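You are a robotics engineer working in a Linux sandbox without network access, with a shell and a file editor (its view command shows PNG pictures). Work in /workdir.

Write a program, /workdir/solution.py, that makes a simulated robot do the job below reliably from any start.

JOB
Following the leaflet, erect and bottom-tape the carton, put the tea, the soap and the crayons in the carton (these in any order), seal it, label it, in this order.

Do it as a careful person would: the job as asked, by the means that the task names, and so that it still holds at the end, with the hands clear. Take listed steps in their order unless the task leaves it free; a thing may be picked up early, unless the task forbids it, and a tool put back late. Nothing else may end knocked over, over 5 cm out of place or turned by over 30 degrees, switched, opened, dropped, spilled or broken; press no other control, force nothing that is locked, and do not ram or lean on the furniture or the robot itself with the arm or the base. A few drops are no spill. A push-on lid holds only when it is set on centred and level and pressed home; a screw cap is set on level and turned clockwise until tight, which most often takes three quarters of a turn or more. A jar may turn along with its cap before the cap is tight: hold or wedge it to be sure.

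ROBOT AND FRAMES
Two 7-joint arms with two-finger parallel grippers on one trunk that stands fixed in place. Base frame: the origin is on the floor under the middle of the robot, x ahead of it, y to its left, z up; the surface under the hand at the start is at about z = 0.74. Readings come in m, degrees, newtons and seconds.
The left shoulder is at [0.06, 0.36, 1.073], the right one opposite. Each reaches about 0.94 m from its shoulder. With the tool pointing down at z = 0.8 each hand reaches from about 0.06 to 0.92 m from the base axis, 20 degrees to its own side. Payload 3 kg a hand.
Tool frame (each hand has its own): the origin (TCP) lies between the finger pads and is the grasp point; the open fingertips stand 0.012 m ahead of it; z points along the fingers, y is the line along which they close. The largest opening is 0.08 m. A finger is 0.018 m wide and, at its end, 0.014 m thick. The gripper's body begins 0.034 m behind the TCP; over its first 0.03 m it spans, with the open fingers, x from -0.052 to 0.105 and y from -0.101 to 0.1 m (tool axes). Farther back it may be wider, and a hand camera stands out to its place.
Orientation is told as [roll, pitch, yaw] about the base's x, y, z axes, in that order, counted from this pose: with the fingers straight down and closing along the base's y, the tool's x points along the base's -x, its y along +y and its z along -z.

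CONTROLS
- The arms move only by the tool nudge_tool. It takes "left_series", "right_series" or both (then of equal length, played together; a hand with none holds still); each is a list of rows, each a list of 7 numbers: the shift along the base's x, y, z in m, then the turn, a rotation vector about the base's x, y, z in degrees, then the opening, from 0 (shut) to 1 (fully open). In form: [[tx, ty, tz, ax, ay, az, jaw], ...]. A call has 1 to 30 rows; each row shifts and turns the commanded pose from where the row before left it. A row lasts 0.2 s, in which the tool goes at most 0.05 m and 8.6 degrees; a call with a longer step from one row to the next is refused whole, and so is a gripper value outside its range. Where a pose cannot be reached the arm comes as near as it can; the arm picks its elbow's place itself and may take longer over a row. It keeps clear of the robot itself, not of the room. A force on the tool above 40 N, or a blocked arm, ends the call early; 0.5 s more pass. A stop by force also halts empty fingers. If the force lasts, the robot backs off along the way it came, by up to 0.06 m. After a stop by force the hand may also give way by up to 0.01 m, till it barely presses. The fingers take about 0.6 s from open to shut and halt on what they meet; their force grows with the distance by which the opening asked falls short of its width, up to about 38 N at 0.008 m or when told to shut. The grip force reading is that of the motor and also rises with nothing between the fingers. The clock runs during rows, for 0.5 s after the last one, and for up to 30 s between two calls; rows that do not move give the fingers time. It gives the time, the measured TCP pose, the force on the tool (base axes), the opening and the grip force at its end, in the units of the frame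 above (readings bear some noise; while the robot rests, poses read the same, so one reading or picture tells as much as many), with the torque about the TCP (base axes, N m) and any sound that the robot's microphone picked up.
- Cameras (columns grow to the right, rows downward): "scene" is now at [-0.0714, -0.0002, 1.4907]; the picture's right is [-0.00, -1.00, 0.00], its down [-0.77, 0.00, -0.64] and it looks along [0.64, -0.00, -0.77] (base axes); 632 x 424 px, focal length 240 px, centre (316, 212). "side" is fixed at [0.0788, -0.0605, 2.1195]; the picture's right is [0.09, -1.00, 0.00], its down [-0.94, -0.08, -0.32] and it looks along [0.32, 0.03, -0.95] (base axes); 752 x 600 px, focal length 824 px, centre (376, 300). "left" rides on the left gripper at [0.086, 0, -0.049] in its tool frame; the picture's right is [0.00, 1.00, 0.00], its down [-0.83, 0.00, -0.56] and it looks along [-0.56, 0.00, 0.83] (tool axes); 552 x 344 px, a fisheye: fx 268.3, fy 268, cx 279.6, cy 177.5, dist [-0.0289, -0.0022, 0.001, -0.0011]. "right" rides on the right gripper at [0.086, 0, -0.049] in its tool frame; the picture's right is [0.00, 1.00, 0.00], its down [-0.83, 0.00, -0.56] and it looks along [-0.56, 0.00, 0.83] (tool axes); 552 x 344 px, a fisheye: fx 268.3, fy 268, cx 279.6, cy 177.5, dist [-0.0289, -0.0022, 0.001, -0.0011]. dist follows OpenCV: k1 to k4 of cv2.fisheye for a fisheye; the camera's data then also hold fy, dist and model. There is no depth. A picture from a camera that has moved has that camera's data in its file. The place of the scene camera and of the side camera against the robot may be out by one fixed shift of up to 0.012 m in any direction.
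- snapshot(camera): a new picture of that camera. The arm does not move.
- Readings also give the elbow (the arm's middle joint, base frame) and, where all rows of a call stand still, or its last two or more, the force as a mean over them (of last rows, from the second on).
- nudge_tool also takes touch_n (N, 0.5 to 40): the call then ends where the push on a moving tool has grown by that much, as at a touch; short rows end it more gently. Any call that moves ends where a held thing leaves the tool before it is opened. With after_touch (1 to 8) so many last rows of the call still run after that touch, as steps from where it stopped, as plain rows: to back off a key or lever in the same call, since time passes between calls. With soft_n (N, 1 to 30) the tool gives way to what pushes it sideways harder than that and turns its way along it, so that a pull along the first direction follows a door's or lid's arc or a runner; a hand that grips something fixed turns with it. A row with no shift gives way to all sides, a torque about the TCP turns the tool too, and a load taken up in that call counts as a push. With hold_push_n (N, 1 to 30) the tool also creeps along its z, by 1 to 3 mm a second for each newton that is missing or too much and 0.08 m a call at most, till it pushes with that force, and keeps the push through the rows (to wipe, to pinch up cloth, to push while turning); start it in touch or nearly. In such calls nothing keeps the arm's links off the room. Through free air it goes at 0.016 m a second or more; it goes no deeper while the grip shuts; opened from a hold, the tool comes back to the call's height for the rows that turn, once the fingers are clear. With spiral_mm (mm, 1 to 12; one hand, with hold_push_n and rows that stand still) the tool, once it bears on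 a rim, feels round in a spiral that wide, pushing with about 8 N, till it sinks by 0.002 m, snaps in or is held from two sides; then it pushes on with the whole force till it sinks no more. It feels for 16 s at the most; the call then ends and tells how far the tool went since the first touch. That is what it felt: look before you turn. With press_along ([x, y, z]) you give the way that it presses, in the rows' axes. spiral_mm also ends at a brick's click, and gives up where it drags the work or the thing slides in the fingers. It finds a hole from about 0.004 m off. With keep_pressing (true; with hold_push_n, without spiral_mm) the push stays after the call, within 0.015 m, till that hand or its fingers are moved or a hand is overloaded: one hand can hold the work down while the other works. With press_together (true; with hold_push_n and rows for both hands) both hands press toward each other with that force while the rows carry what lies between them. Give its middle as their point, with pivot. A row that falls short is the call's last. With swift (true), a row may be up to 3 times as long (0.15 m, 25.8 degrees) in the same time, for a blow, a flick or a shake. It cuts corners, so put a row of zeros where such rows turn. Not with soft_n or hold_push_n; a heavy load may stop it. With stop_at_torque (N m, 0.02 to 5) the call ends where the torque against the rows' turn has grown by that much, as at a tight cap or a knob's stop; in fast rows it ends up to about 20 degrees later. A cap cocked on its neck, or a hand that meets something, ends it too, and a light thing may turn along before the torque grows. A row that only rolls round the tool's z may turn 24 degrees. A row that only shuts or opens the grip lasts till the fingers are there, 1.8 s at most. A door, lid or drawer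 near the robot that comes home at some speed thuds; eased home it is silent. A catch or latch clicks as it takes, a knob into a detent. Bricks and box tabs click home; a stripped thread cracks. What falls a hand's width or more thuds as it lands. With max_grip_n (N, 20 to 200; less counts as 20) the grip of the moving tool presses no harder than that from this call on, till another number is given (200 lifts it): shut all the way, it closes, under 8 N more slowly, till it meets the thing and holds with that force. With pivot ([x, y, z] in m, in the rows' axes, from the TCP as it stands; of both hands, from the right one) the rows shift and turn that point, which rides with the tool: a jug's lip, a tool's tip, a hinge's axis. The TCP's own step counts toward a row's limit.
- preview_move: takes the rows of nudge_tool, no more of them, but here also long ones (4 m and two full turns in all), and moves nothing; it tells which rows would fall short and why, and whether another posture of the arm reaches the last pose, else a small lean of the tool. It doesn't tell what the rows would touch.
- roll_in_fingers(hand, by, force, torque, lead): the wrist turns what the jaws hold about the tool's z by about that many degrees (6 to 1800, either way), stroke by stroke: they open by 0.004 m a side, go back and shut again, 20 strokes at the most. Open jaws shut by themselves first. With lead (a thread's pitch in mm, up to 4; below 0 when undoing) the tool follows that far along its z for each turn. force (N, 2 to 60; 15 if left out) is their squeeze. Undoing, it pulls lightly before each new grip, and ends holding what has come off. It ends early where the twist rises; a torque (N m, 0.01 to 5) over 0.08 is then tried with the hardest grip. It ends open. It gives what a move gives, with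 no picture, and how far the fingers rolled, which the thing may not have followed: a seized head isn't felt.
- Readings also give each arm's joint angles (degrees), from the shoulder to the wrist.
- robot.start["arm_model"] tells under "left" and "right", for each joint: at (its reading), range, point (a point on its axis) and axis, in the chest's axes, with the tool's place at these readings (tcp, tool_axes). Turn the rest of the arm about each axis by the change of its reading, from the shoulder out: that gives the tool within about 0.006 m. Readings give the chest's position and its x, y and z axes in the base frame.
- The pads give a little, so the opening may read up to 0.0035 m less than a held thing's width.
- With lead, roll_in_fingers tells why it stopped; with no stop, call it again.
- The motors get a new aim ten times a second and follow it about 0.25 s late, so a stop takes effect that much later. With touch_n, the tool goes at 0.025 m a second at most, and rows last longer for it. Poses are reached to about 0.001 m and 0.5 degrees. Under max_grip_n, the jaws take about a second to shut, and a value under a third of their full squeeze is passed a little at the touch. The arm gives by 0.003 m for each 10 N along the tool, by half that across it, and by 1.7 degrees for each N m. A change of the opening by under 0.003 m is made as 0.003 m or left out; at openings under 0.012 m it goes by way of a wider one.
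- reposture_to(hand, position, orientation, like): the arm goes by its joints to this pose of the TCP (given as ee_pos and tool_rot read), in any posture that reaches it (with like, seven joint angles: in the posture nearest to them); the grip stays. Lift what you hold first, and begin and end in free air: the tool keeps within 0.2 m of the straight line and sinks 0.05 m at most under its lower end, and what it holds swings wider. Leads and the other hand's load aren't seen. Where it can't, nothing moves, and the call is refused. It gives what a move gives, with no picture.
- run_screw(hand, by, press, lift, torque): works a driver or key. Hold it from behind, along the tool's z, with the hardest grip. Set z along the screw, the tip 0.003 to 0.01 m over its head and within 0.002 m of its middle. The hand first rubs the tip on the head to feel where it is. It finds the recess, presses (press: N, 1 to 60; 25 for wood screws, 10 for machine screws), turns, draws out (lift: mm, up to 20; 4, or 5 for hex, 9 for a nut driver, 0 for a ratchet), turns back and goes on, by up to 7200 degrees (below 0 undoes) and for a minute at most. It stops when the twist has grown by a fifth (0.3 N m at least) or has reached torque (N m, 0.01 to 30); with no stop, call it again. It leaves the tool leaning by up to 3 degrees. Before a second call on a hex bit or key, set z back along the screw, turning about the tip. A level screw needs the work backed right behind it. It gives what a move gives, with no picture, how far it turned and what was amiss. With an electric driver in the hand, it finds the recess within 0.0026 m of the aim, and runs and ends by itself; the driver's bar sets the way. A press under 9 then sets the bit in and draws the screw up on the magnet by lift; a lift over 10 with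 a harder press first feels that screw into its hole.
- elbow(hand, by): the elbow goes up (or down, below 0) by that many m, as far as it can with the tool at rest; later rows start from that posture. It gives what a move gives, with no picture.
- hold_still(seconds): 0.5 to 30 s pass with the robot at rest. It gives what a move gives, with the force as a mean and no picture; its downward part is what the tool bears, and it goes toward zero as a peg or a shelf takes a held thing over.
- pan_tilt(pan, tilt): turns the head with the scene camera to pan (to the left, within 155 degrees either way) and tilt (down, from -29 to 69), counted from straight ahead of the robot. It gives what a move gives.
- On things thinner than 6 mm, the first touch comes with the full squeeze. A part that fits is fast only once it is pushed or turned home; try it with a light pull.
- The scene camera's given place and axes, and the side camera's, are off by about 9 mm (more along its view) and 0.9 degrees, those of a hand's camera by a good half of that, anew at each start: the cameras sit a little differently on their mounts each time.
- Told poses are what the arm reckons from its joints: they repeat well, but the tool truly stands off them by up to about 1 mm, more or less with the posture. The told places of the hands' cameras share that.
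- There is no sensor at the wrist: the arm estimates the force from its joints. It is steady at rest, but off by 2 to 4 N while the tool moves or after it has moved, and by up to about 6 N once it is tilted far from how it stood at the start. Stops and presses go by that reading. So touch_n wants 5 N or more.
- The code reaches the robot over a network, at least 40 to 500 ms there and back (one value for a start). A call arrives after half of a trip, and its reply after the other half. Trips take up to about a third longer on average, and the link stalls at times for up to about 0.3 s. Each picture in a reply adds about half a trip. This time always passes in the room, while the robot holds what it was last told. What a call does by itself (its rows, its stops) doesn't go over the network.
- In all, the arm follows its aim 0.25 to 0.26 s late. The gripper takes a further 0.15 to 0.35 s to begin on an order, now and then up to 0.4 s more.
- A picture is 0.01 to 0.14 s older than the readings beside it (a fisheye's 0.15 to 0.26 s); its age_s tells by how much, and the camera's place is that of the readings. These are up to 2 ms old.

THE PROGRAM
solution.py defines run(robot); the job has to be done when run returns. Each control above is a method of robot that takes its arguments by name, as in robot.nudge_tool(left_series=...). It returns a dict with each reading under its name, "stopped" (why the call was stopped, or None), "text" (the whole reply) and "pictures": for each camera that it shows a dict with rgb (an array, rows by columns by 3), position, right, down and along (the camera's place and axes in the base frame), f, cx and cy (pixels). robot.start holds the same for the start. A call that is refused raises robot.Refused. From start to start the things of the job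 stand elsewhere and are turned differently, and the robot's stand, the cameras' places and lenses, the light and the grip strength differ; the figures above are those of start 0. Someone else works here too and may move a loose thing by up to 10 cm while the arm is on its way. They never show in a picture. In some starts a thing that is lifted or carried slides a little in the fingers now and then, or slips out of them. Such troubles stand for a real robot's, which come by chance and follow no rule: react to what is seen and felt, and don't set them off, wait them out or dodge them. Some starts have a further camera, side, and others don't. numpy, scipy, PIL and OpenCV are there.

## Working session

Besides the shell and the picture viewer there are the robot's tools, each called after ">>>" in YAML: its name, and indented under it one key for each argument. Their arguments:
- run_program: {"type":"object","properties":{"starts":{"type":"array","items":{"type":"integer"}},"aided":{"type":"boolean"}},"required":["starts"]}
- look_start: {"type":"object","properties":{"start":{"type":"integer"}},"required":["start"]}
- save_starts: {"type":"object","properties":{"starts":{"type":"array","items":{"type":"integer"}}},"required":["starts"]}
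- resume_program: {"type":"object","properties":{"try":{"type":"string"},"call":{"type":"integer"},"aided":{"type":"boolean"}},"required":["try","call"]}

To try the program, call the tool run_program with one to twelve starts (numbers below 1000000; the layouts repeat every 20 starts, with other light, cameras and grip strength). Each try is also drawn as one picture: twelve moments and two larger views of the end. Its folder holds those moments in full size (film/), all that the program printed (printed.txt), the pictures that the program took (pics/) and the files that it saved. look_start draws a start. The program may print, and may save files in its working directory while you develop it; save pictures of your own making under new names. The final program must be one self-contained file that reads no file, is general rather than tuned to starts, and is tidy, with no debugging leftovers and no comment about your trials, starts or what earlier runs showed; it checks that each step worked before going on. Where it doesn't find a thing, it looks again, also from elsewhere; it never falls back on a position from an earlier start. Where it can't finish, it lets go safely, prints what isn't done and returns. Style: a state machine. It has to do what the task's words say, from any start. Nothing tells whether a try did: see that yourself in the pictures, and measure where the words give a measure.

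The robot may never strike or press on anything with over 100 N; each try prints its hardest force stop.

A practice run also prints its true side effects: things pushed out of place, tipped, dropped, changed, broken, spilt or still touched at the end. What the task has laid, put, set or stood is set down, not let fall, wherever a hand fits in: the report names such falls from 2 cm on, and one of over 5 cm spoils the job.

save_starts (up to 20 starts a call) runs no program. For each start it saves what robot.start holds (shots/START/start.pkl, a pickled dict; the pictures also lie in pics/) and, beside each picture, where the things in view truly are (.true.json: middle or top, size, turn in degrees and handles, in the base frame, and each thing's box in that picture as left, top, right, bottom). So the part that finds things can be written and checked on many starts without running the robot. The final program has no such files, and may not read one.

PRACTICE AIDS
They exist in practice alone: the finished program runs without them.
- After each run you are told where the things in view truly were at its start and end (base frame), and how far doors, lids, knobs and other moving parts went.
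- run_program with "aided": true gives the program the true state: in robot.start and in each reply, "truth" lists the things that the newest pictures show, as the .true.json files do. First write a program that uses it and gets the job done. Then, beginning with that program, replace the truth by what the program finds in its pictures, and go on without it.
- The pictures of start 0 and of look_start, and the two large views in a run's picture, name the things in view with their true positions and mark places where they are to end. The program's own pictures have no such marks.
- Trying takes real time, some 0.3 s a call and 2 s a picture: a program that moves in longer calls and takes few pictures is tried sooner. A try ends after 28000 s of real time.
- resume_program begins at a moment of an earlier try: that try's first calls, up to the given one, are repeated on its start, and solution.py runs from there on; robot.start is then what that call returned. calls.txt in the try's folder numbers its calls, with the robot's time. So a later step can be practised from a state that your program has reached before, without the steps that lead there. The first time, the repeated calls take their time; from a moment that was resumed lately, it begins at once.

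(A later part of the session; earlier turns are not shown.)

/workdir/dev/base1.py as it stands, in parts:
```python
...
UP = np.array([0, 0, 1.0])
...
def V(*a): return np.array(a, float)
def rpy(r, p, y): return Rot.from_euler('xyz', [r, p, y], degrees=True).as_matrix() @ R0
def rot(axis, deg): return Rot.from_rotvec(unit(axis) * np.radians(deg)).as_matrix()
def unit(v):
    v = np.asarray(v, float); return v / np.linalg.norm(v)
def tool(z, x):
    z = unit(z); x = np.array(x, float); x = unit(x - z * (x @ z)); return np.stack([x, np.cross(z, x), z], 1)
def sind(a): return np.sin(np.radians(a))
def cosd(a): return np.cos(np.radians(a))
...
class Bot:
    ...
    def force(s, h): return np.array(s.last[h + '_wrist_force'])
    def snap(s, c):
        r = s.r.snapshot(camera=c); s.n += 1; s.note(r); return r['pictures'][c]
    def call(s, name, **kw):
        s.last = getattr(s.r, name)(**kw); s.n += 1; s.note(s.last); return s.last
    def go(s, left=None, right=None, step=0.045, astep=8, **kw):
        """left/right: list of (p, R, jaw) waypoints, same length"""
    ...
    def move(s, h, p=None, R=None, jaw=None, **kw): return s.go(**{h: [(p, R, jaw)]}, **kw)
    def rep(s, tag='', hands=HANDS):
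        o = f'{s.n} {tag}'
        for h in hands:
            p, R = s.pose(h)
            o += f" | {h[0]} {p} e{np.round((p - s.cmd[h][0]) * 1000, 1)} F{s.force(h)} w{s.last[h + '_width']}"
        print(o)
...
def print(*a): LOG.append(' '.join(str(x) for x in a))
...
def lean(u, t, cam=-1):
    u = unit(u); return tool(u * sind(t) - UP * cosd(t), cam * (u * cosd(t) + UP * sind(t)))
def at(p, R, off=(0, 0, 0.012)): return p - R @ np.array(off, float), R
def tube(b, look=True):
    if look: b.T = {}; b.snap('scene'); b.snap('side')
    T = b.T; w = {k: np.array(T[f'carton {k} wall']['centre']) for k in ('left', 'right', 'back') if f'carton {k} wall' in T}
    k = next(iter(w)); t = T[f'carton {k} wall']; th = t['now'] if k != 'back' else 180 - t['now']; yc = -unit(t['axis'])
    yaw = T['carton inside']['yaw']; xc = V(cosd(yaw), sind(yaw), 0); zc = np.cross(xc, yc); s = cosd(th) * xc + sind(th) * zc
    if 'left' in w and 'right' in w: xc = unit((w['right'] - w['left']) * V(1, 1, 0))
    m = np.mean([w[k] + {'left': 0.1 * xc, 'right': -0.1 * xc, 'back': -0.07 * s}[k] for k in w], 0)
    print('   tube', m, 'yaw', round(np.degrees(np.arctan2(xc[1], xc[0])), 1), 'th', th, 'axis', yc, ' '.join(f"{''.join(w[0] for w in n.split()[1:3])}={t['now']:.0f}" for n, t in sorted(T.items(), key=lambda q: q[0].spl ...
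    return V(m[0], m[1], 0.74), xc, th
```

```bash
cd /workdir/dev; cat >> base1.py <<'EOF'
X = V(1, 0, 0); Y = V(0, 1, 0)
EOF
cat > e18.py <<'EOF'
def main(b):
    c, xc, th = tube(b); zc = np.cross(UP, xc); yaw = np.degrees(np.arctan2(xc[1], xc[0]))
    def G(c, yaw, z):
        xc = rot(UP, yaw) @ X
        return c - 0.07 * np.cross(UP, xc) + z * UP, tool(-UP, -xc)
    b.go(left=[(b.cmd['left'][0] + UP * 0.18, lean(-Y, 30), 0.6), G(c, yaw, 0.3), G(c, yaw, 0.228)],
         right=[(b.cmd['right'][0] + V(0, -0.08, 0.15), lean(Y, 30, 1)), (V(0.55, -0.25, 1.05), rpy(0, 0, 0)), (V(0.55, -0.25, 1.05), rpy(0, 0, 90))])
    b.move('left', jaw=0.0); b.rep()
    m = V(0.57, 0.09, 0.74)
    b.go(left=[G(c + (m - c) * k, yaw + (-180 - yaw) * k, 0.229) for k in np.linspace(0, 1, 10)]); b.move('left', jaw=0.4)
    b.go(left=[G(m, -180, 0.28)])
    c, xc, th = tube(b)
    def Sp(s, a, r=0.055):
        return at(c + s * Y * (0.068 + r * sind(a)) + UP * (0.172 + r * cosd(a)), lean(-s * Y, 20), (0.009, 0, 0.012)) + (0.0,)
    up = lambda w, d: (w[0] + UP * d,) + w[1:]
    b.go(left=[up(Sp(1, -15), 0.05), Sp(1, -15)], right=[up(Sp(-1, 0), 0.05), Sp(-1, 0)]); b.snap('scene')
    A = np.linspace(0, 1, 12)
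    b.go(left=[Sp(1, 80 * k) for k in A], right=[Sp(-1, 25 + 55 * k) for k in A]); b.rep(); tube(b, 0)
    b.go(left=[Sp(1, a) for a in (60, 45, 30)] + [up(Sp(1, 30), 0.06), (V(0.55, 0.4, 1.05),)], right=[Sp(-1, a) for a in (60, 45, 30)] + [up(Sp(-1, 30), 0.06)] * 2)
    c, xc, th = tube(b)
    R = rpy(0, 0, 90)
    for s, amax in ((-1, 135), (1, 155)):
        H = c + s * 0.098 * X + 0.168 * UP + 0.02 * Y
        E = lambda a, r: at(H - s * X * r * sind(a) + UP * r * cosd(a), R)
        Fp = lambda a, r: at(H - s * X * (r * sind(a) - 0.0035 * cosd(a) + (0.012 if a > 90 else -0.012)) + UP * (r * cosd(a) + 0.0035 * sind(a)), R)
        b.go(right=[E(0, 0.11), E(0, 0.08)])
        b.go(right=[E(a, 0.073) for a in (0, 5, 10, 20, 30)], step=0.006); b.rep(30, ['right']); tube(b, 0)
        b.go(right=[Fp(a, r) for a, r in ((50, 0.07), (70, 0.062), (89, 0.06), (91, 0.038), (110, 0.036), (amax, 0.035))], step=0.006); b.rep(amax, ['right']); tube(b)
        b.call('hold_still', seconds=6)
        b.go(right=[E(90, 0.05), E(50, 0.08), E(30, 0.12)], step=0.02); tube(b, 0)
    tube(b)
EOF
cat base1.py e18.py > ../solution.py; sed -n 36,41p ../runs/025_start10/calls.txt
```

```text
36 54.5 s nudge_tool
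37 54.6 s snapshot
38 54.8 s snapshot
39 57.2 s nudge_tool
40 60.0 s nudge_tool
41 65.5 s hold_still
```

>>> resume_program:
  try: "025_start10"
  call: 39
  aided: true

```text
start 10: the program ran to its end; ended at 107 s after 26 calls; force stops 1, the hardest at 40 N; side effects: return box left bottom is still touched; picture: runs/026_start10/film.png
truly, at the start (base frame, m): tea middle [0.734, -0.096, 0.77], turned 19.0 degrees; carton inside top [0.594, 0.245, 0.813], turned -88.0 degrees; soap middle [0.515, -0.2, 0.757], turned -90.0 degrees; crayons middle [0.497, -0.355, 0.754], turned -38.0 degrees; return waybill middle [0.665, -0.24, 0.815], turned -90.0 degrees; carton left bottom flap middle [0.555, 0.274, 0.748], turned to 0.0 degrees (shut 90.0, open 0.0); carton front bottom flap middle [0.552, 0.244, 0.742], turned to 0.0 degrees (shut 90.0, open 0.0); carton left wall middle [0.637, 0.277, 0.748], turned to 2.0 degrees (shut 90.0, open 0.0); carton back bottom flap middle [0.557, 0.104, 0.751], turned to 0.0 degrees (shut 90.0, open 0.0); label feeder middle [0.691, -0.24, 0.777], turned -90.0 degrees; carton right bottom flap middle [0.562, 0.074, 0.744], turned to -0.0 degrees (shut 90.0, open 0.0); red tape gun middle [0.634, 0.454, 0.769], turned 10.0 degrees; carton back wall middle [0.644, 0.107, 0.751], turned to 178.0 degrees (shut 90.0, open 0.0); carton left top flap middle [0.72, 0.28, 0.748], turned to 0.0 degrees (shut 90.0, open 0.0); carton front top flap middle [0.725, 0.25, 0.742], turned to 0.0 degrees (shut 90.0, open 0.0); carton right wall middle [0.645, 0.077, 0.744], turned to 2.0 degrees (shut 90.0, open 0.0)
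truly, at the end (base frame, m): carton middle [0.501, 0.177, 0.87], turned -177.0 degrees; tea middle [0.734, -0.096, 0.77], turned 19.0 degrees; carton inside top [0.509, 0.106, 0.914], turned -177.0 degrees; soap middle [0.515, -0.2, 0.757], turned -90.0 degrees; crayons middle [0.497, -0.355, 0.754], turned -38.0 degrees; return waybill middle [0.665, -0.24, 0.815], turned -90.0 degrees; carton left bottom flap middle [0.592, 0.11, 0.941], turned to 22.3 degrees (shut 90.0, open 0.0); carton left wall middle [0.598, 0.11, 0.86], turned to 83.5 degrees (shut 90.0, open 0.0); carton front bottom flap middle [0.508, 0.197, 0.95], turned to -34.3 degrees (shut 90.0, open 0.0); carton back bottom flap middle [0.501, 0.011, 0.948], turned to -39.5 degrees (shut 90.0, open 0.0); carton left top flap middle [0.591, 0.11, 0.778], turned to -1.1 degrees (shut 90.0, open 0.0); carton back wall middle [0.492, 0.034, 0.87], turned to 96.5 degrees (shut 90.0, open 0.0); carton right bottom flap middle [0.435, 0.099, 0.936], turned to 70.2 degrees (shut 90.0, open 0.0); carton front top flap middle [0.493, 0.176, 0.784], turned to 3.0 degrees (shut 90.0, open 0.0); carton right wall middle [0.395, 0.101, 0.88], turned to 83.5 degrees (shut 90.0, open 0.0); carton right top flap middle [0.388, 0.102, 0.798], turned to 0.3 degrees (shut 90.0, open 0.0)
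truly, parts that move: carton left bottom flap turns from 90 (shut) to 0 (open) degrees: 0 at the start, 0 to 22.6 on the way, 22.3 at the end; carton front bottom flap turns from 90 (shut) to 0 (open) degrees: 0 at the start, -72.7 to 0.1 on the way, -34.3 at the end; carton left wall turns from 90 (shut) to 0 (open) degrees: 2 at the start, 2 to 133.3 on the way, 83.5 at the end; carton back bottom flap turns from 90 (shut) to 0 (open) degrees: 0 at the start, -82.4 to 0 on the way, -39.5 at the end; carton right bottom flap turns from 90 (shut) to 0 (open) degrees: -0 at the start, -0 to 119.3 on the way, 70.2 at the end; carton back wall turns from 90 (shut) to 0 (open) degrees: 178 at the start, 46.7 to 178 on the way, 96.5 at the end; carton left top flap turns from 90 (shut) to 0 (open) degrees: 0 at the start, -1.3 to 0 on the way, -1.1 at the end; carton front top flap turns from 90 (shut) to 0 (open) degrees: 0 at the start, 0 to 4.4 on the way, 3 at the end
```

```bash
cd /workdir; bash L; bash S 8
```

```text
/workdir/runs/026_start10
   tube [0.539  0.1109 0.861 ] yaw -126.3 th 89.3 axis [-0. -0. -1.] bb=-26 fb=0 lb=1 rb=0 bt=0 lt=-1 rt=0
5  | l [0.4832 0.1524 0.9683] e[0.7 0.1 0.3] F[1.1 0.5 1.5] w0.003 | r [ 0.5495 -0.2494  1.0498] e[-0.5  0.6 -0.2] F[-0.2  0.4  0.8] w0.0
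   tube [0.5626 0.0894 0.861 ] yaw 180.0 th 82.0 axis [-0. -0. -1.] bb=-26 fb=-0 lb=1 rb=0 ft=1 lt=-1 rt=0
13  | l [0.5639 0.2086 0.9406] e[1.3 1.3 4.7] F[0.  0.4 7.8] w0.0 | r [ 0.5612 -0.0284  0.9366] e[-1.4 -0.   0.7] F[-1.9  0.9  8. ] w0.0
   tube [0.5624 0.1005 0.861 ] yaw 180.0 th 82.4 axis [-0. -0. -1.] bb=-82 fb=-73 lb=1 rb=0 bt=2 ft=4 lt=-1 rt=0
   tube [0.5625 0.1025 0.861 ] yaw 180.0 th 82.2 axis [-0. -0. -1.] bb=-40 fb=-34 lb=1 rb=0 bt=1 lt=-1 rt=0
18 30 | r [0.5008 0.1233 0.9873] e[-0.2  0.8  4.1] F[-3.   0.2  9.6] w0.0
   tube [0.5662 0.1041 0.861 ] yaw 179.7 th 82.2 axis [-0. -0. -1.] bb=-40 fb=-34 lb=1 rb=18 bt=0 ft=2 lt=-1 rt=0
19 135 | r [0.5033 0.123  0.8972] e[-0.4  0.5 -0.5] F[1.3 2.4 5.3] w0.0
   tube [0.5302 0.1002 0.8797] yaw 174.5 th 86.9 axis [ 0.2211 -0.0301 -0.9748] bb=-40 fb=-34 lb=1 rb=119 bt=1 ft=1 rt=0
   tube [0.5288 0.1038 0.861 ] yaw 176.3 th 87.2 axis [-0. -0. -1.] bb=-40 fb=-34 lb=1 rb=70 bt=1 ft=1 rt=0
25 30 | r [0.6229 0.1232 0.9825] e[-1.1  0.7 -0.7] F[ 1.1 -0.2  1.8] w0.0
   tube [0.5049 0.1038 0.861 ] yaw 179.2 th 83.8 axis [-0. -0. -1.] bb=-40 fb=-34 lb=2 rb=70 bt=1 ft=1 lt=-1 rt=0
  STOP 26 stopped in row 16 (right hand): the force on the tool passed its limit at 40 N (the readin
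Traceback (most recent call last):
  File "solution.py", line 80, in run
    try: main(Bot(robot))
         ~~~~^^^^^^^^^^^^
  File "solution.py", line 129, in main
    b.go(right=[Fp(a, r) for a, r in ((50, 0.07), (70, 0.062), (89, 0.06), (91, 0.038), (110, 0.036), (amax, 0.035))], step=0.006); b.rep(amax, ['right']); tube(b)
    ~~~~^^^^^^^^^^^^^^^^^^^^^^^^^^^^^^^^^^^^^^^^^^^^^^^^^^^^^^^^^^^^^^^^^^^^^^^^^^^^^^^^^^^^^^^^^^^^^^^^^^^^^^^^^^^^^^^^^^^^^^^^^^
  File "solution.py", line 58, in go
    if 'touch_n' not in kw: raise RuntimeError('STOP')
                            ^^^^^^^^^^^^^^^^^^^^^^^^^^
RuntimeError: STOP
```

View /tmp/a.png

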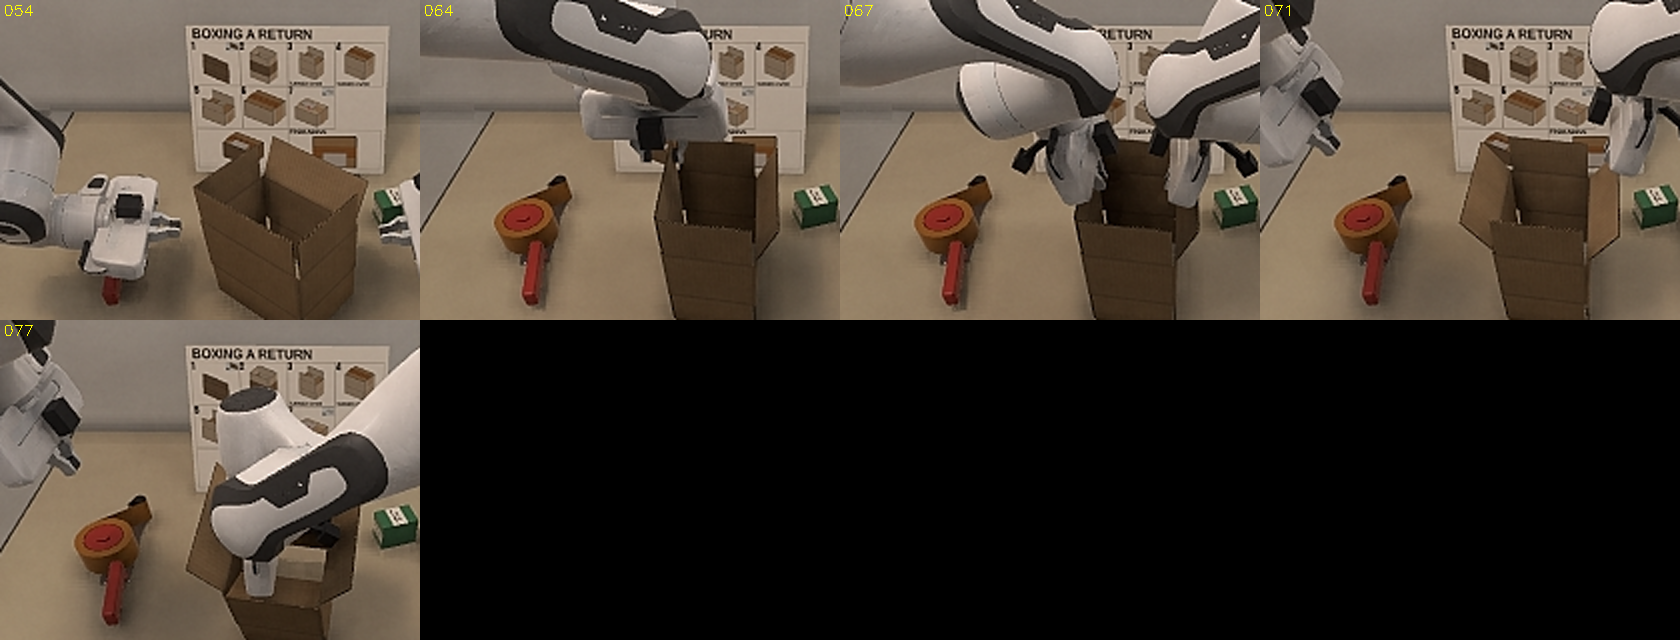

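```bash
cd /workdir/dev; cat > e19.py <<'EOF'
def main(b):
    R = rpy(0, 0, 90)
    for s, amax in ((-1, 135), (1, 150)):
        c, xc, th = tube(b)
        H = c + s * 0.098 * X + 0.168 * UP + 0.015 * Y
        E = lambda a, r, o=0.0: at(H - s * X * (r * sind(a) - 0.0035 * cosd(a) + o) + UP * (r * cosd(a) + 0.0035 * sind(a)), R)
        b.go(right=[E(0, 0.11), E(0, 0.08)])
        b.go(right=[E(a, 0.074) for a in (0, 5, 10, 20, 30)], step=0.006); b.rep(30, ['right']); tube(b, 0)
        b.go(right=[E(a, 0.075) for a in range(40, 91, 10)] + [E(a, 0.062, 0.013) for a in (100, 110)], step=0.008); b.rep(110, ['right']); tube(b, 0)
        b.go(right=[E(a, 0.075) for a in range(90, 39, -10)] + [E(40, 0.058, -0.013)] + [E(a, 0.058, -0.013) for a in range(50, 91, 10)], step=0.015); tube(b, 0)
        for a in range(105, amax + 1, 15):
            b.go(right=[E(a, 0.032, 0.013)], step=0.003); b.rep(a, ['right']); tube(b, 0)
            if np.linalg.norm(b.force('right')) > 22: break
        b.call('hold_still', seconds=8)
        b.go(right=[E(a, 0.032, 0.013) for a in (120, 90)] + [E(50, 0.08), E(30, 0.12)], step=0.02); tube(b, 0)
    b.move('right', b.cmd['right'][0] + V(0, -0.2, 0.02)); tube(b)
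EOF
cat base1.py e19.py > ../solution.py; sed -n 52,57p ../runs/026_start10/calls.txt
```

```text
52 78.0 s nudge_tool
53 80.6 s nudge_tool
54 80.7 s snapshot
55 80.8 s snapshot
56 82.4 s nudge_tool
57 85.4 s nudge_tool
```

>>> resume_program:
  try: "026_start10"
  call: 53
  aided: true

```text
start 10: the program ran to its end; ended at 90 s after 5 calls; force stops 1, the hardest at 40 N; side effects: return box right bottom is still touched; picture: runs/027_start10/film.png
truly, at the start (base frame, m): tea middle [0.734, -0.096, 0.77], turned 19.0 degrees; carton inside top [0.594, 0.245, 0.813], turned -88.0 degrees; soap middle [0.515, -0.2, 0.757], turned -90.0 degrees; crayons middle [0.497, -0.355, 0.754], turned -38.0 degrees; return waybill middle [0.665, -0.24, 0.815], turned -90.0 degrees; carton left bottom flap middle [0.555, 0.274, 0.748], turned to 0.0 degrees (shut 90.0, open 0.0); carton front bottom flap middle [0.552, 0.244, 0.742], turned to 0.0 degrees (shut 90.0, open 0.0); carton left wall middle [0.637, 0.277, 0.748], turned to 2.0 degrees (shut 90.0, open 0.0); carton back bottom flap middle [0.557, 0.104, 0.751], turned to 0.0 degrees (shut 90.0, open 0.0); label feeder middle [0.691, -0.24, 0.777], turned -90.0 degrees; carton right bottom flap middle [0.562, 0.074, 0.744], turned to -0.0 degrees (shut 90.0, open 0.0); red tape gun middle [0.634, 0.454, 0.769], turned 10.0 degrees; carton back wall middle [0.644, 0.107, 0.751], turned to 178.0 degrees (shut 90.0, open 0.0); carton left top flap middle [0.72, 0.28, 0.748], turned to 0.0 degrees (shut 90.0, open 0.0); carton front top flap middle [0.725, 0.25, 0.742], turned to 0.0 degrees (shut 90.0, open 0.0); carton right wall middle [0.645, 0.077, 0.744], turned to 2.0 degrees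 (shut 90.0, open 0.0)
truly, at the end (base frame, m): carton middle [0.558, 0.179, 0.871], turned -180.0 degrees; tea middle [0.734, -0.096, 0.77], turned 19.0 degrees; carton inside top [0.554, 0.108, 0.917], turned -180.0 degrees; soap middle [0.515, -0.2, 0.757], turned -90.0 degrees; crayons middle [0.497, -0.355, 0.754], turned -38.0 degrees; return waybill middle [0.665, -0.24, 0.815], turned -90.0 degrees; carton front bottom flap middle [0.55, 0.201, 0.95], turned to -34.4 degrees (shut 90.0, open 0.0); carton right bottom flap middle [0.456, 0.107, 0.939], turned to 29.7 degrees (shut 90.0, open 0.0); carton back wall middle [0.538, 0.037, 0.871], turned to 98.7 degrees (shut 90.0, open 0.0); carton back bottom flap middle [0.53, 0.016, 0.949], turned to -39.7 degrees (shut 90.0, open 0.0); carton left bottom flap middle [0.647, 0.109, 0.964], turned to -10.7 degrees (shut 90.0, open 0.0); carton left wall middle [0.649, 0.108, 0.882], turned to 81.3 degrees (shut 90.0, open 0.0); carton right wall middle [0.447, 0.108, 0.86], turned to 81.3 degrees (shut 90.0, open 0.0); carton front top flap middle [0.568, 0.176, 0.785], turned to 3.6 degrees (shut 90.0, open 0.0); carton back top flap middle [0.547, 0.035, 0.785], turned to -0.5 degrees (shut 90.0, open 0.0); carton left top flap middle [0.659, 0.107, 0.8], turned to -1.3 degrees (shut 90.0, open 0.0)
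truly, parts that move: carton left bottom flap turns from 90 (shut) to 0 (open) degrees: 0 at the start, -10.7 to 1.4 on the way, -10.7 at the end; carton front bottom flap turns from 90 (shut) to 0 (open) degrees: 0 at the start, -72.7 to 0.1 on the way, -34.4 at the end; carton left wall turns from 90 (shut) to 0 (open) degrees: 2 at the start, 2 to 133.3 on the way, 81.3 at the end; carton back bottom flap turns from 90 (shut) to 0 (open) degrees: 0 at the start, -82.4 to 0 on the way, -39.7 at the end; carton right bottom flap turns from 90 (shut) to 0 (open) degrees: -0 at the start, -0 to 29.7 on the way, 29.7 at the end; carton back wall turns from 90 (shut) to 0 (open) degrees: 178 at the start, 46.7 to 178 on the way, 98.7 at the end; carton left top flap turns from 90 (shut) to 0 (open) degrees: 0 at the start, -1.3 to 0 on the way, -1.3 at the end; carton front top flap turns from 90 (shut) to 0 (open) degrees: 0 at the start, 0 to 4.4 on the way, 3.6 at the end
```

```bash
cd /workdir; bash L; bash S 4
```

```text
/workdir/runs/027_start10
   tube [0.5625 0.1025 0.861 ] yaw 180.0 th 82.2 axis [-0. -0. -1.] bb=-40 fb=-34 lb=1 rb=0 bt=1 lt=-1 rt=0
4 30 | r [0.498  0.118  0.9861] e[-0.5  0.5  0.3] F[-0.7  0.7  2. ] w0.0
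   tube [0.5625 0.1025 0.861 ] yaw 180.0 th 82.2 axis [-0. -0. -1.] bb=-40 fb=-34 lb=1 rb=0 bt=1 ft=1 lt=-1 rt=0
  STOP 5 stopped in row 16 (right hand): the force on the tool passed its limit at 40 N (the readin
Traceback (most recent call last):
  File "solution.py", line 80, in run
    try: main(Bot(robot))
         ~~~~^^^^^^^^^^^^
  File "solution.py", line 110, in main
    b.go(right=[E(a, 0.075) for a in range(40, 91, 10)] + [E(a, 0.062, 0.013) for a in (100, 110)], step=0.008); b.rep(110, ['right']); tube(b, 0)
    ~~~~^^^^^^^^^^^^^^^^^^^^^^^^^^^^^^^^^^^^^^^^^^^^^^^^^^^^^^^^^^^^^^^^^^^^^^^^^^^^^^^^^^^^^^^^^^^^^^^^^^^^^^^
  File "solution.py", line 58, in go
    if 'touch_n' not in kw: raise RuntimeError('STOP')
                            ^^^^^^^^^^^^^^^^^^^^^^^^^^
RuntimeError: STOP
```

```bash
cd /workdir/dev; cat > e19.py <<'EOF'
def main(b):
    R = rpy(0, 0, 90)
    for s, amax in ((-1, 135), (1, 150)):
        c, xc, th = tube(b)
        H = c + s * 0.098 * X + 0.168 * UP + 0.012 * Y
        E = lambda a, r, o=0.0: at(H - s * X * (r * sind(a) - 0.0035 * cosd(a) + o) + UP * (r * cosd(a) + 0.0035 * sind(a)), R)
        b.go(right=[E(-5, 0.11, -0.013), E(-5, 0.07, -0.013)])
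        b.go(right=[E(a, 0.069 - 0.012 * a / 45, -0.013) for a in (0, 15, 30, 45)], step=0.006); b.rep(45, ['right']); tube(b, 0)
        b.go(right=[E(a, 0.057, -0.013) for a in range(50, 91, 10)], step=0.015); tube(b, 0)
        for a in range(105, amax + 1, 15):
            b.go(right=[E(a, 0.031, 0.013)], step=0.003); b.rep(a, ['right']); tube(b, 0)
            if np.linalg.norm(b.force('right')) > 20: break
        b.call('hold_still', seconds=8)
        b.go(right=[E(a, 0.031, 0.013) for a in (120, 90)] + [E(60, 0.057, -0.013), E(20, 0.12)], step=0.02); tube(b, 0)
    b.move('right', b.cmd['right'][0] + V(0, -0.2, 0.02)); tube(b)
EOF
cat base1.py e19.py > ../solution.py
```

```text
(no output)
```

>>> resume_program:
  try: "026_start10"
  call: 53
  aided: true

```text
start 10: the program ran to its end; ended at 98 s after 8 calls; force stops 1, the hardest at 40 N; side effects: return box right bottom is still touched; picture: runs/028_start10/film.png
truly, at the start (base frame, m): tea middle [0.734, -0.096, 0.77], turned 19.0 degrees; carton inside top [0.594, 0.245, 0.813], turned -88.0 degrees; soap middle [0.515, -0.2, 0.757], turned -90.0 degrees; crayons middle [0.497, -0.355, 0.754], turned -38.0 degrees; return waybill middle [0.665, -0.24, 0.815], turned -90.0 degrees; carton left bottom flap middle [0.555, 0.274, 0.748], turned to 0.0 degrees (shut 90.0, open 0.0); carton front bottom flap middle [0.552, 0.244, 0.742], turned to 0.0 degrees (shut 90.0, open 0.0); carton left wall middle [0.637, 0.277, 0.748], turned to 2.0 degrees (shut 90.0, open 0.0); carton back bottom flap middle [0.557, 0.104, 0.751], turned to 0.0 degrees (shut 90.0, open 0.0); label feeder middle [0.691, -0.24, 0.777], turned -90.0 degrees; carton right bottom flap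 middle [0.562, 0.074, 0.744], turned to -0.0 degrees (shut 90.0, open 0.0); red tape gun middle [0.634, 0.454, 0.769], turned 10.0 degrees; carton back wall middle [0.644, 0.107, 0.751], turned to 178.0 degrees (shut 90.0, open 0.0); carton left top flap middle [0.72, 0.28, 0.748], turned to 0.0 degrees (shut 90.0, open 0.0); carton front top flap middle [0.725, 0.25, 0.742], turned to 0.0 degrees (shut 90.0, open 0.0); carton right wall middle [0.645, 0.077, 0.744], turned to 2.0 degrees (shut 90.0, open 0.0)
truly, at the end (base frame, m): carton middle [0.639, 0.174, 0.864], turned -180.0 degrees; tea middle [0.734, -0.096, 0.77], turned 19.0 degrees; carton inside top [0.638, 0.102, 0.91], turned -180.0 degrees; soap middle [0.515, -0.2, 0.757], turned -90.0 degrees; crayons middle [0.497, -0.355, 0.754], turned -38.0 degrees; return waybill middle [0.665, -0.24, 0.815], turned -90.0 degrees; carton right bottom flap middle [0.533, 0.102, 0.941], turned to 22.1 degrees (shut 90.0, open 0.0); carton right wall middle [0.523, 0.103, 0.861], turned to 77.6 degrees (shut 90.0, open 0.0); carton back bottom flap middle [0.607, 0.011, 0.943], turned to -39.6 degrees (shut 90.0, open 0.0); carton front bottom flap middle [0.636, 0.195, 0.944], turned to -34.4 degrees (shut 90.0, open 0.0); carton back wall middle [0.61, 0.033, 0.865], turned to 102.4 degrees (shut 90.0, open 0.0); carton right top flap middle [0.526, 0.103, 0.779], turned to 0.4 degrees (shut 90.0, open 0.0); carton back top flap middle [0.612, 0.032, 0.778], turned to -1.0 degrees (shut 90.0, open 0.0); carton left bottom flap middle [0.723, 0.104, 0.95], turned to 1.3 degrees (shut 90.0, open 0.0); carton front top flap middle [0.642, 0.169, 0.778], turned to 6.2 degrees (shut 90.0, open 0.0); carton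 left wall middle [0.726, 0.103, 0.868], turned to 77.6 degrees (shut 90.0, open 0.0)
truly, parts that move: carton left bottom flap turns from 90 (shut) to 0 (open) degrees: 0 at the start, 0 to 1.4 on the way, 1.3 at the end; carton front bottom flap turns from 90 (shut) to 0 (open) degrees: 0 at the start, -34.5 to 0 on the way, -34.4 at the end; carton left wall turns from 90 (shut) to 0 (open) degrees: 2 at the start, 2 to 82.2 on the way, 77.6 at the end; carton back bottom flap turns from 90 (shut) to 0 (open) degrees: 0 at the start, -39.8 to 0 on the way, -39.6 at the end; carton right bottom flap turns from 90 (shut) to 0 (open) degrees: -0 at the start, -0 to 28.8 on the way, 22.1 at the end; carton back wall turns from 90 (shut) to 0 (open) degrees: 178 at the start, 97.8 to 178 on the way, 102.4 at the end; carton left top flap turns from 90 (shut) to 0 (open) degrees: 0 at the start, -1.3 to 0 on the way, -1.3 at the end; carton front top flap turns from 90 (shut) to 0 (open) degrees: 0 at the start, 0 to 6.2 on the way, 6.2 at the end
```

```bash
cd /workdir; bash L; bash S 4
```

```text
/workdir/runs/028_start10
   tube [0.5625 0.1025 0.861 ] yaw 180.0 th 82.2 axis [-0. -0. -1.] bb=-40 fb=-34 lb=1 rb=0 bt=1 lt=-1 rt=0
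4 45 | r [0.4889 0.1149 0.9632] e[-0.4  0.4  0.4] F[-0.8  0.8  2.2] w0.0
   tube [0.6098 0.0976 0.861 ] yaw -179.4 th 78.0 axis [-0. -0. -1.] bb=-40 fb=-34 lb=1 rb=2 bt=0 ft=1 lt=-1 rt=0
   tube [0.6283 0.1005 0.861 ] yaw 180.0 th 77.7 axis [-0. -0. -1.] bb=-40 fb=-34 lb=1 rb=9 bt=-3 ft=5 lt=-1 rt=0
6 105 | r [0.511  0.1194 0.9377] e[ 2.7  4.9 22.3] F[-3.1  0.8 39.2] w0.0
   tube [0.6186 0.1037 0.8675] yaw -179.7 th 77.7 axis [ 0.0797 -0.0199 -0.9966] bb=-40 fb=-34 lb=1 rb=26 bt=-4 ft=6 lt=-1 rt=0
  STOP 8 stopped in row 2 (right hand): the force on the tool passed its limit at 40 N (the reading
Traceback (most recent call last):
  File "solution.py", line 80, in run
    try: main(Bot(robot))
         ~~~~^^^^^^^^^^^^
  File "solution.py", line 115, in main
    b.go(right=[E(a, 0.031, 0.013) for a in (120, 90)] + [E(60, 0.057, -0.013), E(20, 0.12)], step=0.02); tube(b, 0)
    ~~~~^^^^^^^^^^^^^^^^^^^^^^^^^^^^^^^^^^^^^^^^^^^^^^^^^^^^^^^^^^^^^^^^^^^^^^^^^^^^^^^^^^^^^^^^^^^^^^^^
  File "solution.py", line 58, in go
    if 'touch_n' not in kw: raise RuntimeError('STOP')
                            ^^^^^^^^^^^^^^^^^^^^^^^^^^
RuntimeError: STOP
```

```bash
cd /workdir/dev; cat > e19.py <<'EOF'
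def main(b):
    R = rpy(0, 0, 90)
    for s in (-1, 1):
        c, xc, th = tube(b)
        H = c + s * 0.098 * X + 0.168 * UP + 0.005 * Y
        E = lambda a, r, o=0.0: at(H - s * X * (r * sind(a) - 0.002 * cosd(a) + o) + UP * (r * cosd(a) + 0.0035 * sind(a)), R)
        b.go(right=[E(0, 0.11, -0.003), E(0, 0.08, -0.003)])
        for a in (0, 10, 20, 30, 45, 60, 75, 90):
            b.go(right=[E(a, np.interp(a, (20, 60), (0.069, 0.075)), -0.003)], step=0.004); b.rep(a, ['right']); tube(b, 0)
        b.go(right=[E(a, 0.059, 0.013) for a in (100, 110)], step=0.008); b.rep(110, ['right']); tube(b, 0)
        b.go(right=[E(a, 0.075, -0.003) for a in range(90, 39, -10)] + [E(20, 0.12)], step=0.015); tube(b, 0)
    c, xc, th = tube(b)
    P = lambda d: at(c + 0.012 * Y + UP * (0.1715 - d), R)
    b.move('right', *P(-0.07), 1.0); b.move('right')
    for d in (0, 0.015, 0.025, 0.03, 0.035, 0.04):
        b.move('right', *P(d), step=0.005); b.rep(d, ['right']); tube(b, 0)
        if np.linalg.norm(b.force('right')) > 22: break
    b.call('hold_still', seconds=8); b.snap('scene')
    b.move('right', *P(-0.1), step=0.02); tube(b)
EOF
cat base1.py e19.py > ../solution.py
```

```text
(no output)
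```

>>> resume_program:
  try: "026_start10"
  call: 53
  aided: true

```text
start 10: the program ran to its end; ended at 116 s after 28 calls; force stops 0; side effects: none; picture: runs/029_start10/film.png
truly, at the start (base frame, m): tea middle [0.734, -0.096, 0.77], turned 19.0 degrees; carton inside top [0.594, 0.245, 0.813], turned -88.0 degrees; soap middle [0.515, -0.2, 0.757], turned -90.0 degrees; crayons middle [0.497, -0.355, 0.754], turned -38.0 degrees; return waybill middle [0.665, -0.24, 0.815], turned -90.0 degrees; carton left bottom flap middle [0.555, 0.274, 0.748], turned to 0.0 degrees (shut 90.0, open 0.0); carton front bottom flap middle [0.552, 0.244, 0.742], turned to 0.0 degrees (shut 90.0, open 0.0); carton left wall middle [0.637, 0.277, 0.748], turned to 2.0 degrees (shut 90.0, open 0.0); carton back bottom flap middle [0.557, 0.104, 0.751], turned to 0.0 degrees (shut 90.0, open 0.0); label feeder middle [0.691, -0.24, 0.777], turned -90.0 degrees; carton right bottom flap middle [0.562, 0.074, 0.744], turned to -0.0 degrees (shut 90.0, open 0.0); red tape gun middle [0.634, 0.454, 0.769], turned 10.0 degrees; carton back wall middle [0.644, 0.107, 0.751], turned to 178.0 degrees (shut 90.0, open 0.0); carton left top flap middle [0.72, 0.28, 0.748], turned to 0.0 degrees (shut 90.0, open 0.0); carton front top flap middle [0.725, 0.25, 0.742], turned to 0.0 degrees (shut 90.0, open 0.0); carton right wall middle [0.645, 0.077, 0.744], turned to 2.0 degrees (shut 90.0, open 0.0)
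truly, at the end (base frame, m): carton middle [0.56, 0.17, 0.861], turned -177.0 degrees; tea middle [0.734, -0.096, 0.77], turned 19.0 degrees; carton inside top [0.564, 0.099, 0.906], turned -177.0 degrees; soap middle [0.515, -0.2, 0.757], turned -90.0 degrees; crayons middle [0.497, -0.355, 0.754], turned -38.0 degrees; return waybill middle [0.665, -0.24, 0.815], turned -90.0 degrees; carton left bottom flap middle [0.633, 0.104, 0.929], turned to 53.9 degrees (shut 90.0, open 0.0); carton front bottom flap middle [0.558, 0.191, 0.942], turned to -34.3 degrees (shut 90.0, open 0.0); carton back bottom flap middle [0.562, 0.004, 0.94], turned to -39.6 degrees (shut 90.0, open 0.0); carton right bottom flap middle [0.487, 0.093, 0.929], turned to 53.8 degrees (shut 90.0, open 0.0); carton left wall middle [0.662, 0.104, 0.861], turned to 86.9 degrees (shut 90.0, open 0.0); carton back wall middle [0.56, 0.027, 0.861], turned to 93.1 degrees (shut 90.0, open 0.0); carton right wall middle [0.458, 0.093, 0.861], turned to 86.9 degrees (shut 90.0, open 0.0); carton left top flap middle [0.662, 0.104, 0.779], turned to -1.3 degrees (shut 90.0, open 0.0); carton front top flap middle [0.56, 0.17, 0.775], turned to 1.2 degrees (shut 90.0, open 0.0); carton back top flap middle [0.56, 0.027, 0.775], turned to 0.9 degrees (shut 90.0, open 0.0)
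truly, parts that move: carton left bottom flap turns from 90 (shut) to 0 (open) degrees: 0 at the start, 0 to 107.2 on the way, 53.9 at the end; carton front bottom flap turns from 90 (shut) to 0 (open) degrees: 0 at the start, -34.5 to 0 on the way, -34.3 at the end; carton left wall turns from 90 (shut) to 0 (open) degrees: 2 at the start, 2 to 88.9 on the way, 86.9 at the end; carton back bottom flap turns from 90 (shut) to 0 (open) degrees: 0 at the start, -39.8 to 0 on the way, -39.6 at the end; carton right bottom flap turns from 90 (shut) to 0 (open) degrees: -0 at the start, -0 to 107.7 on the way, 53.8 at the end; carton back wall turns from 90 (shut) to 0 (open) degrees: 178 at the start, 91.1 to 178 on the way, 93.1 at the end; carton left top flap turns from 90 (shut) to 0 (open) degrees: 0 at the start, -1.3 to 0 on the way, -1.3 at the end; carton front top flap turns from 90 (shut) to 0 (open) degrees: 0 at the start, 0 to 3.4 on the way, 1.2 at the end
```

```bash
cd /workdir; bash L; bash S 4
```

```text
/workdir/runs/029_start10
   tube [0.5625 0.1025 0.861 ] yaw 180.0 th 82.2 axis [-0. -0. -1.] bb=-40 fb=-34 lb=1 rb=0 bt=1 lt=-1 rt=0
4 0 | r [0.4592 0.1081 0.991 ] e[-0.3  0.6  2. ] F[-0.4  0.3  7. ] w0.0
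   tube [0.5625 0.1025 0.861 ] yaw 180.0 th 82.2 axis [-0. -0. -1.] bb=-40 fb=-34 lb=1 rb=0 bt=1 ft=1 lt=-1 rt=0
5 10 | r [0.4708 0.1081 0.9908] e[-0.7  0.6  2.2] F[-4.3 -0.6  5.9] w0.0
   tube [0.5651 0.1031 0.861 ] yaw 179.7 th 81.5 axis [-0. -0. -1.] bb=-40 fb=-34 lb=1 rb=7 bt=1 ft=2 lt=-1 rt=0
6 20 | r [0.4818 0.1084 0.9894] e[-1.4  0.9  3.4] F[-4.7 -1.   8.3] w0.0
   tube [0.5684 0.1039 0.861 ] yaw 179.7 th 84.1 axis [-0. -0. -1.] bb=-40 fb=-34 lb=1 rb=13 bt=1 ft=2 lt=-1 rt=0
7 30 | r [0.4937 0.1084 0.9861] e[-1.3  0.9  3.3] F[-3.6 -1.8  7.6] w0.0
   tube [0.5699 0.1039 0.861 ] yaw 179.7 th 85.4 axis [-0. -0. -1.] bb=-40 fb=-34 lb=1 rb=22 bt=1 ft=2 lt=-1 rt=0
8 45 | r [0.5116 0.1082 0.9763] e[0.1 0.7 2.4] F[-0.6 -0.4  8.1] w0.0
   tube [0.5702 0.1049 0.861 ] yaw 179.7 th 85.5 axis [-0. -0. -1.] bb=-40 fb=-34 lb=1 rb=39 bt=-0 ft=3 lt=-1 rt=0
9 60 | r [0.5253 0.1077 0.9626] e[-0.2  0.2  2.1] F[0.2 0.3 5.9] w0.0
   tube [0.5705 0.1056 0.861 ] yaw 180.0 th 85.6 axis [-0. -0. -1.] bb=-40 fb=-34 lb=1 rb=54 bt=-0 ft=3 lt=-1 rt=0
10 75 | r [0.534  0.1077 0.9445] e[0.6 0.2 1.7] F[0.6 0.3 5.1] w0.0
   tube [0.5693 0.1069 0.861 ] yaw -179.7 th 85.2 axis [-0. -0. -1.] bb=-40 fb=-34 lb=1 rb=71 bt=-0 ft=3 lt=-1 rt=0
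11 90 | r [0.5363 0.1081 0.9251] e[-0.2  0.6  1.6] F[1.1 1.1 4.9] w0.0
   tube [0.5672 0.1046 0.861 ] yaw 178.6 th 87.2 axis [-0. -0. -1.] bb=-40 fb=-34 lb=1 rb=88 bt=0 ft=1 lt=-1 rt=0
12 110 | r [0.5329 0.108  0.9042] e[-0.7  0.5  1.1] F[2.3 1.1 5. ] w0.0
   tube [0.5659 0.1043 0.861 ] yaw 178.9 th 87.2 axis [-0. -0. -1.] bb=-40 fb=-34 lb=1 rb=108 bt=1 ft=1 lt=-1 rt=0
   tube [0.5665 0.1049 0.861 ] yaw 179.2 th 86.5 axis [-0. -0. -1.] bb=-40 fb=-34 lb=1 rb=54 bt=1 ft=1 lt=-1 rt=0
   tube [0.5665 0.1049 0.861 ] yaw 179.2 th 86.5 axis [-0. -0. -1.] bb=-40 fb=-34 lb=1 rb=54 bt=1 ft=1 rt=0
17 0 | r [0.6692 0.1102 0.9913] e[-0.3  0.3  2.3] F[0.9 0.2 5.6] w0.0
   tube [0.5665 0.1049 0.861 ] yaw 179.2 th 86.5 axis [-0. -0. -1.] bb=-40 fb=-34 lb=1 rb=54 bt=1 ft=1 lt=-1 rt=0
18 10 | r [0.6577 0.1103 0.9905] e[0.2 0.4 1.9] F[ 3.8 -0.2  4.5] w0.0
   tube [0.5632 0.1043 0.861 ] yaw 179.4 th 88.8 axis [-0. -0. -1.] bb=-40 fb=-34 lb=8 rb=54 bt=1 ft=1 lt=-1 rt=0
19 20 | r [0.646  0.1104 0.9893] e[0.2 0.5 3.3] F[3.4 1.2 8. ] w0.0
   tube [0.5563 0.104  0.861 ] yaw 179.7 th 88.6 axis [-0. -0. -1.] bb=-40 fb=-34 lb=12 rb=54 bt=1 ft=1 lt=-1 rt=0
20 30 | r [0.6344 0.1109 0.9864] e[0.4 1.  3.6] F[3.7 2.  6.7] w0.0
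   tube [0.5562 0.104  0.861 ] yaw 179.7 th 88.8 axis [-0. -0. -1.] bb=-40 fb=-34 lb=22 rb=54 bt=1 ft=1 lt=-1 rt=0
21 45 | r [0.6175 0.1107 0.9774] e[0.  0.8 3.5] F[2.1 2.5 7.4] w0.0
   tube [0.5562 0.1033 0.861 ] yaw 180.0 th 88.9 axis [-0. -0. -1.] bb=-40 fb=-34 lb=37 rb=54 bt=2 ft=0 lt=-1 rt=0
22 60 | r [0.6026 0.1106 0.9625] e[-0.9  0.7  2. ] F[2.  3.6 5.5] w0.0
   tube [0.5576 0.0983 0.861 ] yaw -177.8 th 86.3 axis [-0. -0. -1.] bb=-40 fb=-34 lb=54 rb=54 bt=2 ft=0 lt=-1 rt=0
23 75 | r [0.5958 0.1105 0.9449] e[0.2 0.6 2.1] F[0.9 1.4 5. ] w0.0
   tube [0.5617 0.0948 0.861 ] yaw -175.8 th 84.3 axis [-0. -0. -1.] bb=-40 fb=-34 lb=71 rb=54 bt=2 ft=0 lt=-1 rt=0
24 90 | r [0.5926 0.1099 0.9241] e[ 0.1 -0.   0.6] F[1.6 1.9 4.9] w0.0
   tube [0.5612 0.0979 0.861 ] yaw -176.9 th 87.2 axis [-0. -0. -1.] bb=-40 fb=-34 lb=88 rb=54 bt=1 ft=1 lt=-1 rt=0
25 110 | r [0.5946 0.1109 0.9054] e[-0.8  1.   2.3] F[-2.1  0.7  6.7] w0.0
   tube [0.5619 0.0989 0.861 ] yaw -176.9 th 87.1 axis [-0. -0. -1.] bb=-40 fb=-34 lb=107 rb=64 bt=1 ft=2 lt=-1 rt=0
   tube [0.5617 0.0979 0.861 ] yaw -176.9 th 86.9 axis [-0. -0. -1.] bb=-40 fb=-34 lb=54 rb=54 bt=1 ft=1 lt=-1 rt=0
Traceback (most recent call last):
  File "solution.py", line 80, in run
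    try: main(Bot(robot))
         ~~~~^^^^^^^^^^^^
  File "solution.py", line 113, in main
    c, xc, th = tube(b)
                ~~~~^^^
  File "solution.py", line 96, in tube
    yaw = T['carton inside']['yaw']; xc = V(cosd(yaw), sind(yaw), 0); zc = np.cross(xc, yc); s = cosd(th) * xc + sind(th) * zc
          ~^^^^^^^^^^^^^^^^^
KeyError: 'carton inside'
```

```bash
cd /workdir/dev; python3 - <<'EOF'
s=open('base1.py').read()
i=s.index('def tube'); j=s.index('X = V(1, 0, 0)')
s=s[:i]+'''def tube(b, look=True):
    if look: b.T = {}; b.snap('scene'); b.snap('side')
    T = b.T; w = {k: np.array(T[f'carton {k} wall']['centre']) for k in ('left', 'right', 'back') if f'carton {k} wall' in T}
    k = next(iter(w)); t = T[f'carton {k} wall']; th = t['now'] if k != 'back' else 180 - t['now']; yc = -unit(t['axis'])
    if 'left' in w and 'right' in w: xc = unit(w['right'] - w['left'])
    else:
        n = [n for n in T if n.startswith(('carton front', 'carton back')) and 'flap' in n][0]
        xc = unit(T[n]['axis']) * (1 if ('back' in n) == ('bottom' in n) else -1)
    zc = np.cross(xc, yc); s = cosd(th) * xc + sind(th) * zc
    m = np.mean([w[k] + {'left': 0.1 * xc, 'right': -0.1 * xc, 'back': -0.07 * s}[k] for k in w], 0)
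    print('   tube', m, 'yaw', round(np.degrees(np.arctan2(xc[1], xc[0])), 1), 'th', th, yc if abs(yc[2]) < 0.9999 else '', ' '.join(f"{''.join(w[0] for w in n.split()[1:3])}={t['now']:.0f}" for n, t in sorted(T.items(), key=lambda q: q[0].split()[::-1]) if 'flap' in n and abs(t['now']) > 3))
    return V(m[0], m[1], 0.74), unit(xc * V(1, 1, 0)), th
'''+s[j:]
open('base1.py','w').write(s)
EOF
cat > e20.py <<'EOF'
def main(b):
    R = rpy(0, 0, 90)
    c, xc, th = tube(b)
    P = lambda d: at(c + 0.012 * Y + UP * (0.1715 - d), R)
    b.move('right', *P(-0.07), 1.0); b.move('right')
    for d in (0, 0.015, 0.025, 0.03, 0.035, 0.04):
        b.move('right', *P(d), step=0.005); b.rep(d, ['right']); tube(b, 0)
        if np.linalg.norm(b.force('right')) > 22: break
    b.call('hold_still', seconds=8); b.snap('scene')
    b.move('right', *P(-0.1), step=0.02)
    def Sp(s, a, r=0.055):
        return at(c + s * Y * (0.07 - r * sind(a) + 0.0035 * cosd(a)) + UP * (0.172 + r * cosd(a) + 0.0035 * sind(a)), lean(-s * Y, np.interp(a, (-40, 0, 60), (85, 70, 55)), 1), (-0.009 * (a > 30), 0, 0.012)) + (0.0,)
    out = lambda s, w: (w[0] + s * Y * 0.04 + UP * 0.07,) + w[1:]
    b.go(left=[(None, rpy(0, 0, 0)), out(1, Sp(1, -55))], right=[(V(0.55, -0.2, 1.05), rpy(0, 0, 0)), out(-1, Sp(-1, -55))])
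    c, xc, th = tube(b)
    for A in ((-55, -40, -20, 0), (10,), (20,), (30,), (45, 60), (75, 88)):
        b.go(left=[Sp(1, a) for a in A], right=[Sp(-1, a) for a in A], step=0.008); b.rep(A); tube(b, 0)
    tube(b)
EOF
cat base1.py e20.py > ../solution.py
```

```text
(no output)
```

>>> resume_program:
  try: "029_start10"
  call: 79
  aided: true

```text
start 10: the program ran to its end; ended at 152 s after 21 calls; force stops 1, the hardest at 44 N; side effects: return box back bottom is still touched; return box front bottom is still touched; picture: runs/030_start10/film.png
truly, at the start (base frame, m): tea middle [0.734, -0.096, 0.77], turned 19.0 degrees; carton inside top [0.594, 0.245, 0.813], turned -88.0 degrees; soap middle [0.515, -0.2, 0.757], turned -90.0 degrees; crayons middle [0.497, -0.355, 0.754], turned -38.0 degrees; return waybill middle [0.665, -0.24, 0.815], turned -90.0 degrees; carton left bottom flap middle [0.555, 0.274, 0.748], turned to 0.0 degrees (shut 90.0, open 0.0); carton front bottom flap middle [0.552, 0.244, 0.742], turned to 0.0 degrees (shut 90.0, open 0.0); carton left wall middle [0.637, 0.277, 0.748], turned to 2.0 degrees (shut 90.0, open 0.0); carton back bottom flap middle [0.557, 0.104, 0.751], turned to 0.0 degrees (shut 90.0, open 0.0); label feeder middle [0.691, -0.24, 0.777], turned -90.0 degrees; carton right bottom flap middle [0.562, 0.074, 0.744], turned to -0.0 degrees (shut 90.0, open 0.0); red tape gun middle [0.634, 0.454, 0.769], turned 10.0 degrees; carton back wall middle [0.644, 0.107, 0.751], turned to 178.0 degrees (shut 90.0, open 0.0); carton left top flap middle [0.72, 0.28, 0.748], turned to 0.0 degrees (shut 90.0, open 0.0); carton front top flap middle [0.725, 0.25, 0.742], turned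 to 0.0 degrees (shut 90.0, open 0.0); carton right wall middle [0.645, 0.077, 0.744], turned to 2.0 degrees (shut 90.0, open 0.0)
truly, at the end (base frame, m): carton middle [0.563, 0.169, 0.863], turned -177.0 degrees; tea middle [0.734, -0.096, 0.77], turned 19.0 degrees; carton inside top [0.566, 0.097, 0.907], turned -177.0 degrees; soap middle [0.515, -0.2, 0.757], turned -90.0 degrees; crayons middle [0.497, -0.355, 0.754], turned -38.0 degrees; return waybill middle [0.665, -0.24, 0.815], turned -90.0 degrees; carton front bottom flap middle [0.563, 0.16, 0.948], turned to 12.6 degrees (shut 90.0, open 0.0); carton back bottom flap middle [0.57, 0.032, 0.947], turned to 12.6 degrees (shut 90.0, open 0.0); carton back wall middle [0.57, 0.025, 0.862], turned to 90.1 degrees (shut 90.0, open 0.0); carton left bottom flap middle [0.634, 0.1, 0.918], turned to 76.3 degrees (shut 90.0, open 0.0); carton right bottom flap middle [0.499, 0.093, 0.917], turned to 76.6 degrees (shut 90.0, open 0.0); carton left wall middle [0.668, 0.103, 0.862], turned to 89.9 degrees (shut 90.0, open 0.0); carton right wall middle [0.465, 0.091, 0.862], turned to 89.9 degrees (shut 90.0, open 0.0); carton front top flap middle [0.563, 0.169, 0.777], turned to 0.9 degrees (shut 90.0, open 0.0); carton back top flap middle [0.57, 0.027, 0.775], turned to 1.5 degrees (shut 90.0, open 0.0); carton left top flap middle [0.669, 0.104, 0.78], turned to -1.3 degrees (shut 90.0, open 0.0)
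truly, parts that move: carton left bottom flap turns from 90 (shut) to 0 (open) degrees: 0 at the start, 0 to 127 on the way, 76.3 at the end; carton front bottom flap turns from 90 (shut) to 0 (open) degrees: 0 at the start, -34.5 to 13.6 on the way, 12.6 at the end; carton left wall turns from 90 (shut) to 0 (open) degrees: 2 at the start, 2 to 89.9 on the way, 89.9 at the end; carton back bottom flap turns from 90 (shut) to 0 (open) degrees: 0 at the start, -39.8 to 13.6 on the way, 12.6 at the end; carton right bottom flap turns from 90 (shut) to 0 (open) degrees: -0 at the start, -0 to 127.8 on the way, 76.6 at the end; carton back wall turns from 90 (shut) to 0 (open) degrees: 178 at the start, 90.1 to 178 on the way, 90.1 at the end; carton left top flap turns from 90 (shut) to 0 (open) degrees: 0 at the start, -1.3 to 0 on the way, -1.3 at the end; carton front top flap turns from 90 (shut) to 0 (open) degrees: 0 at the start, 0 to 3.4 on the way, 0.9 at the end
```

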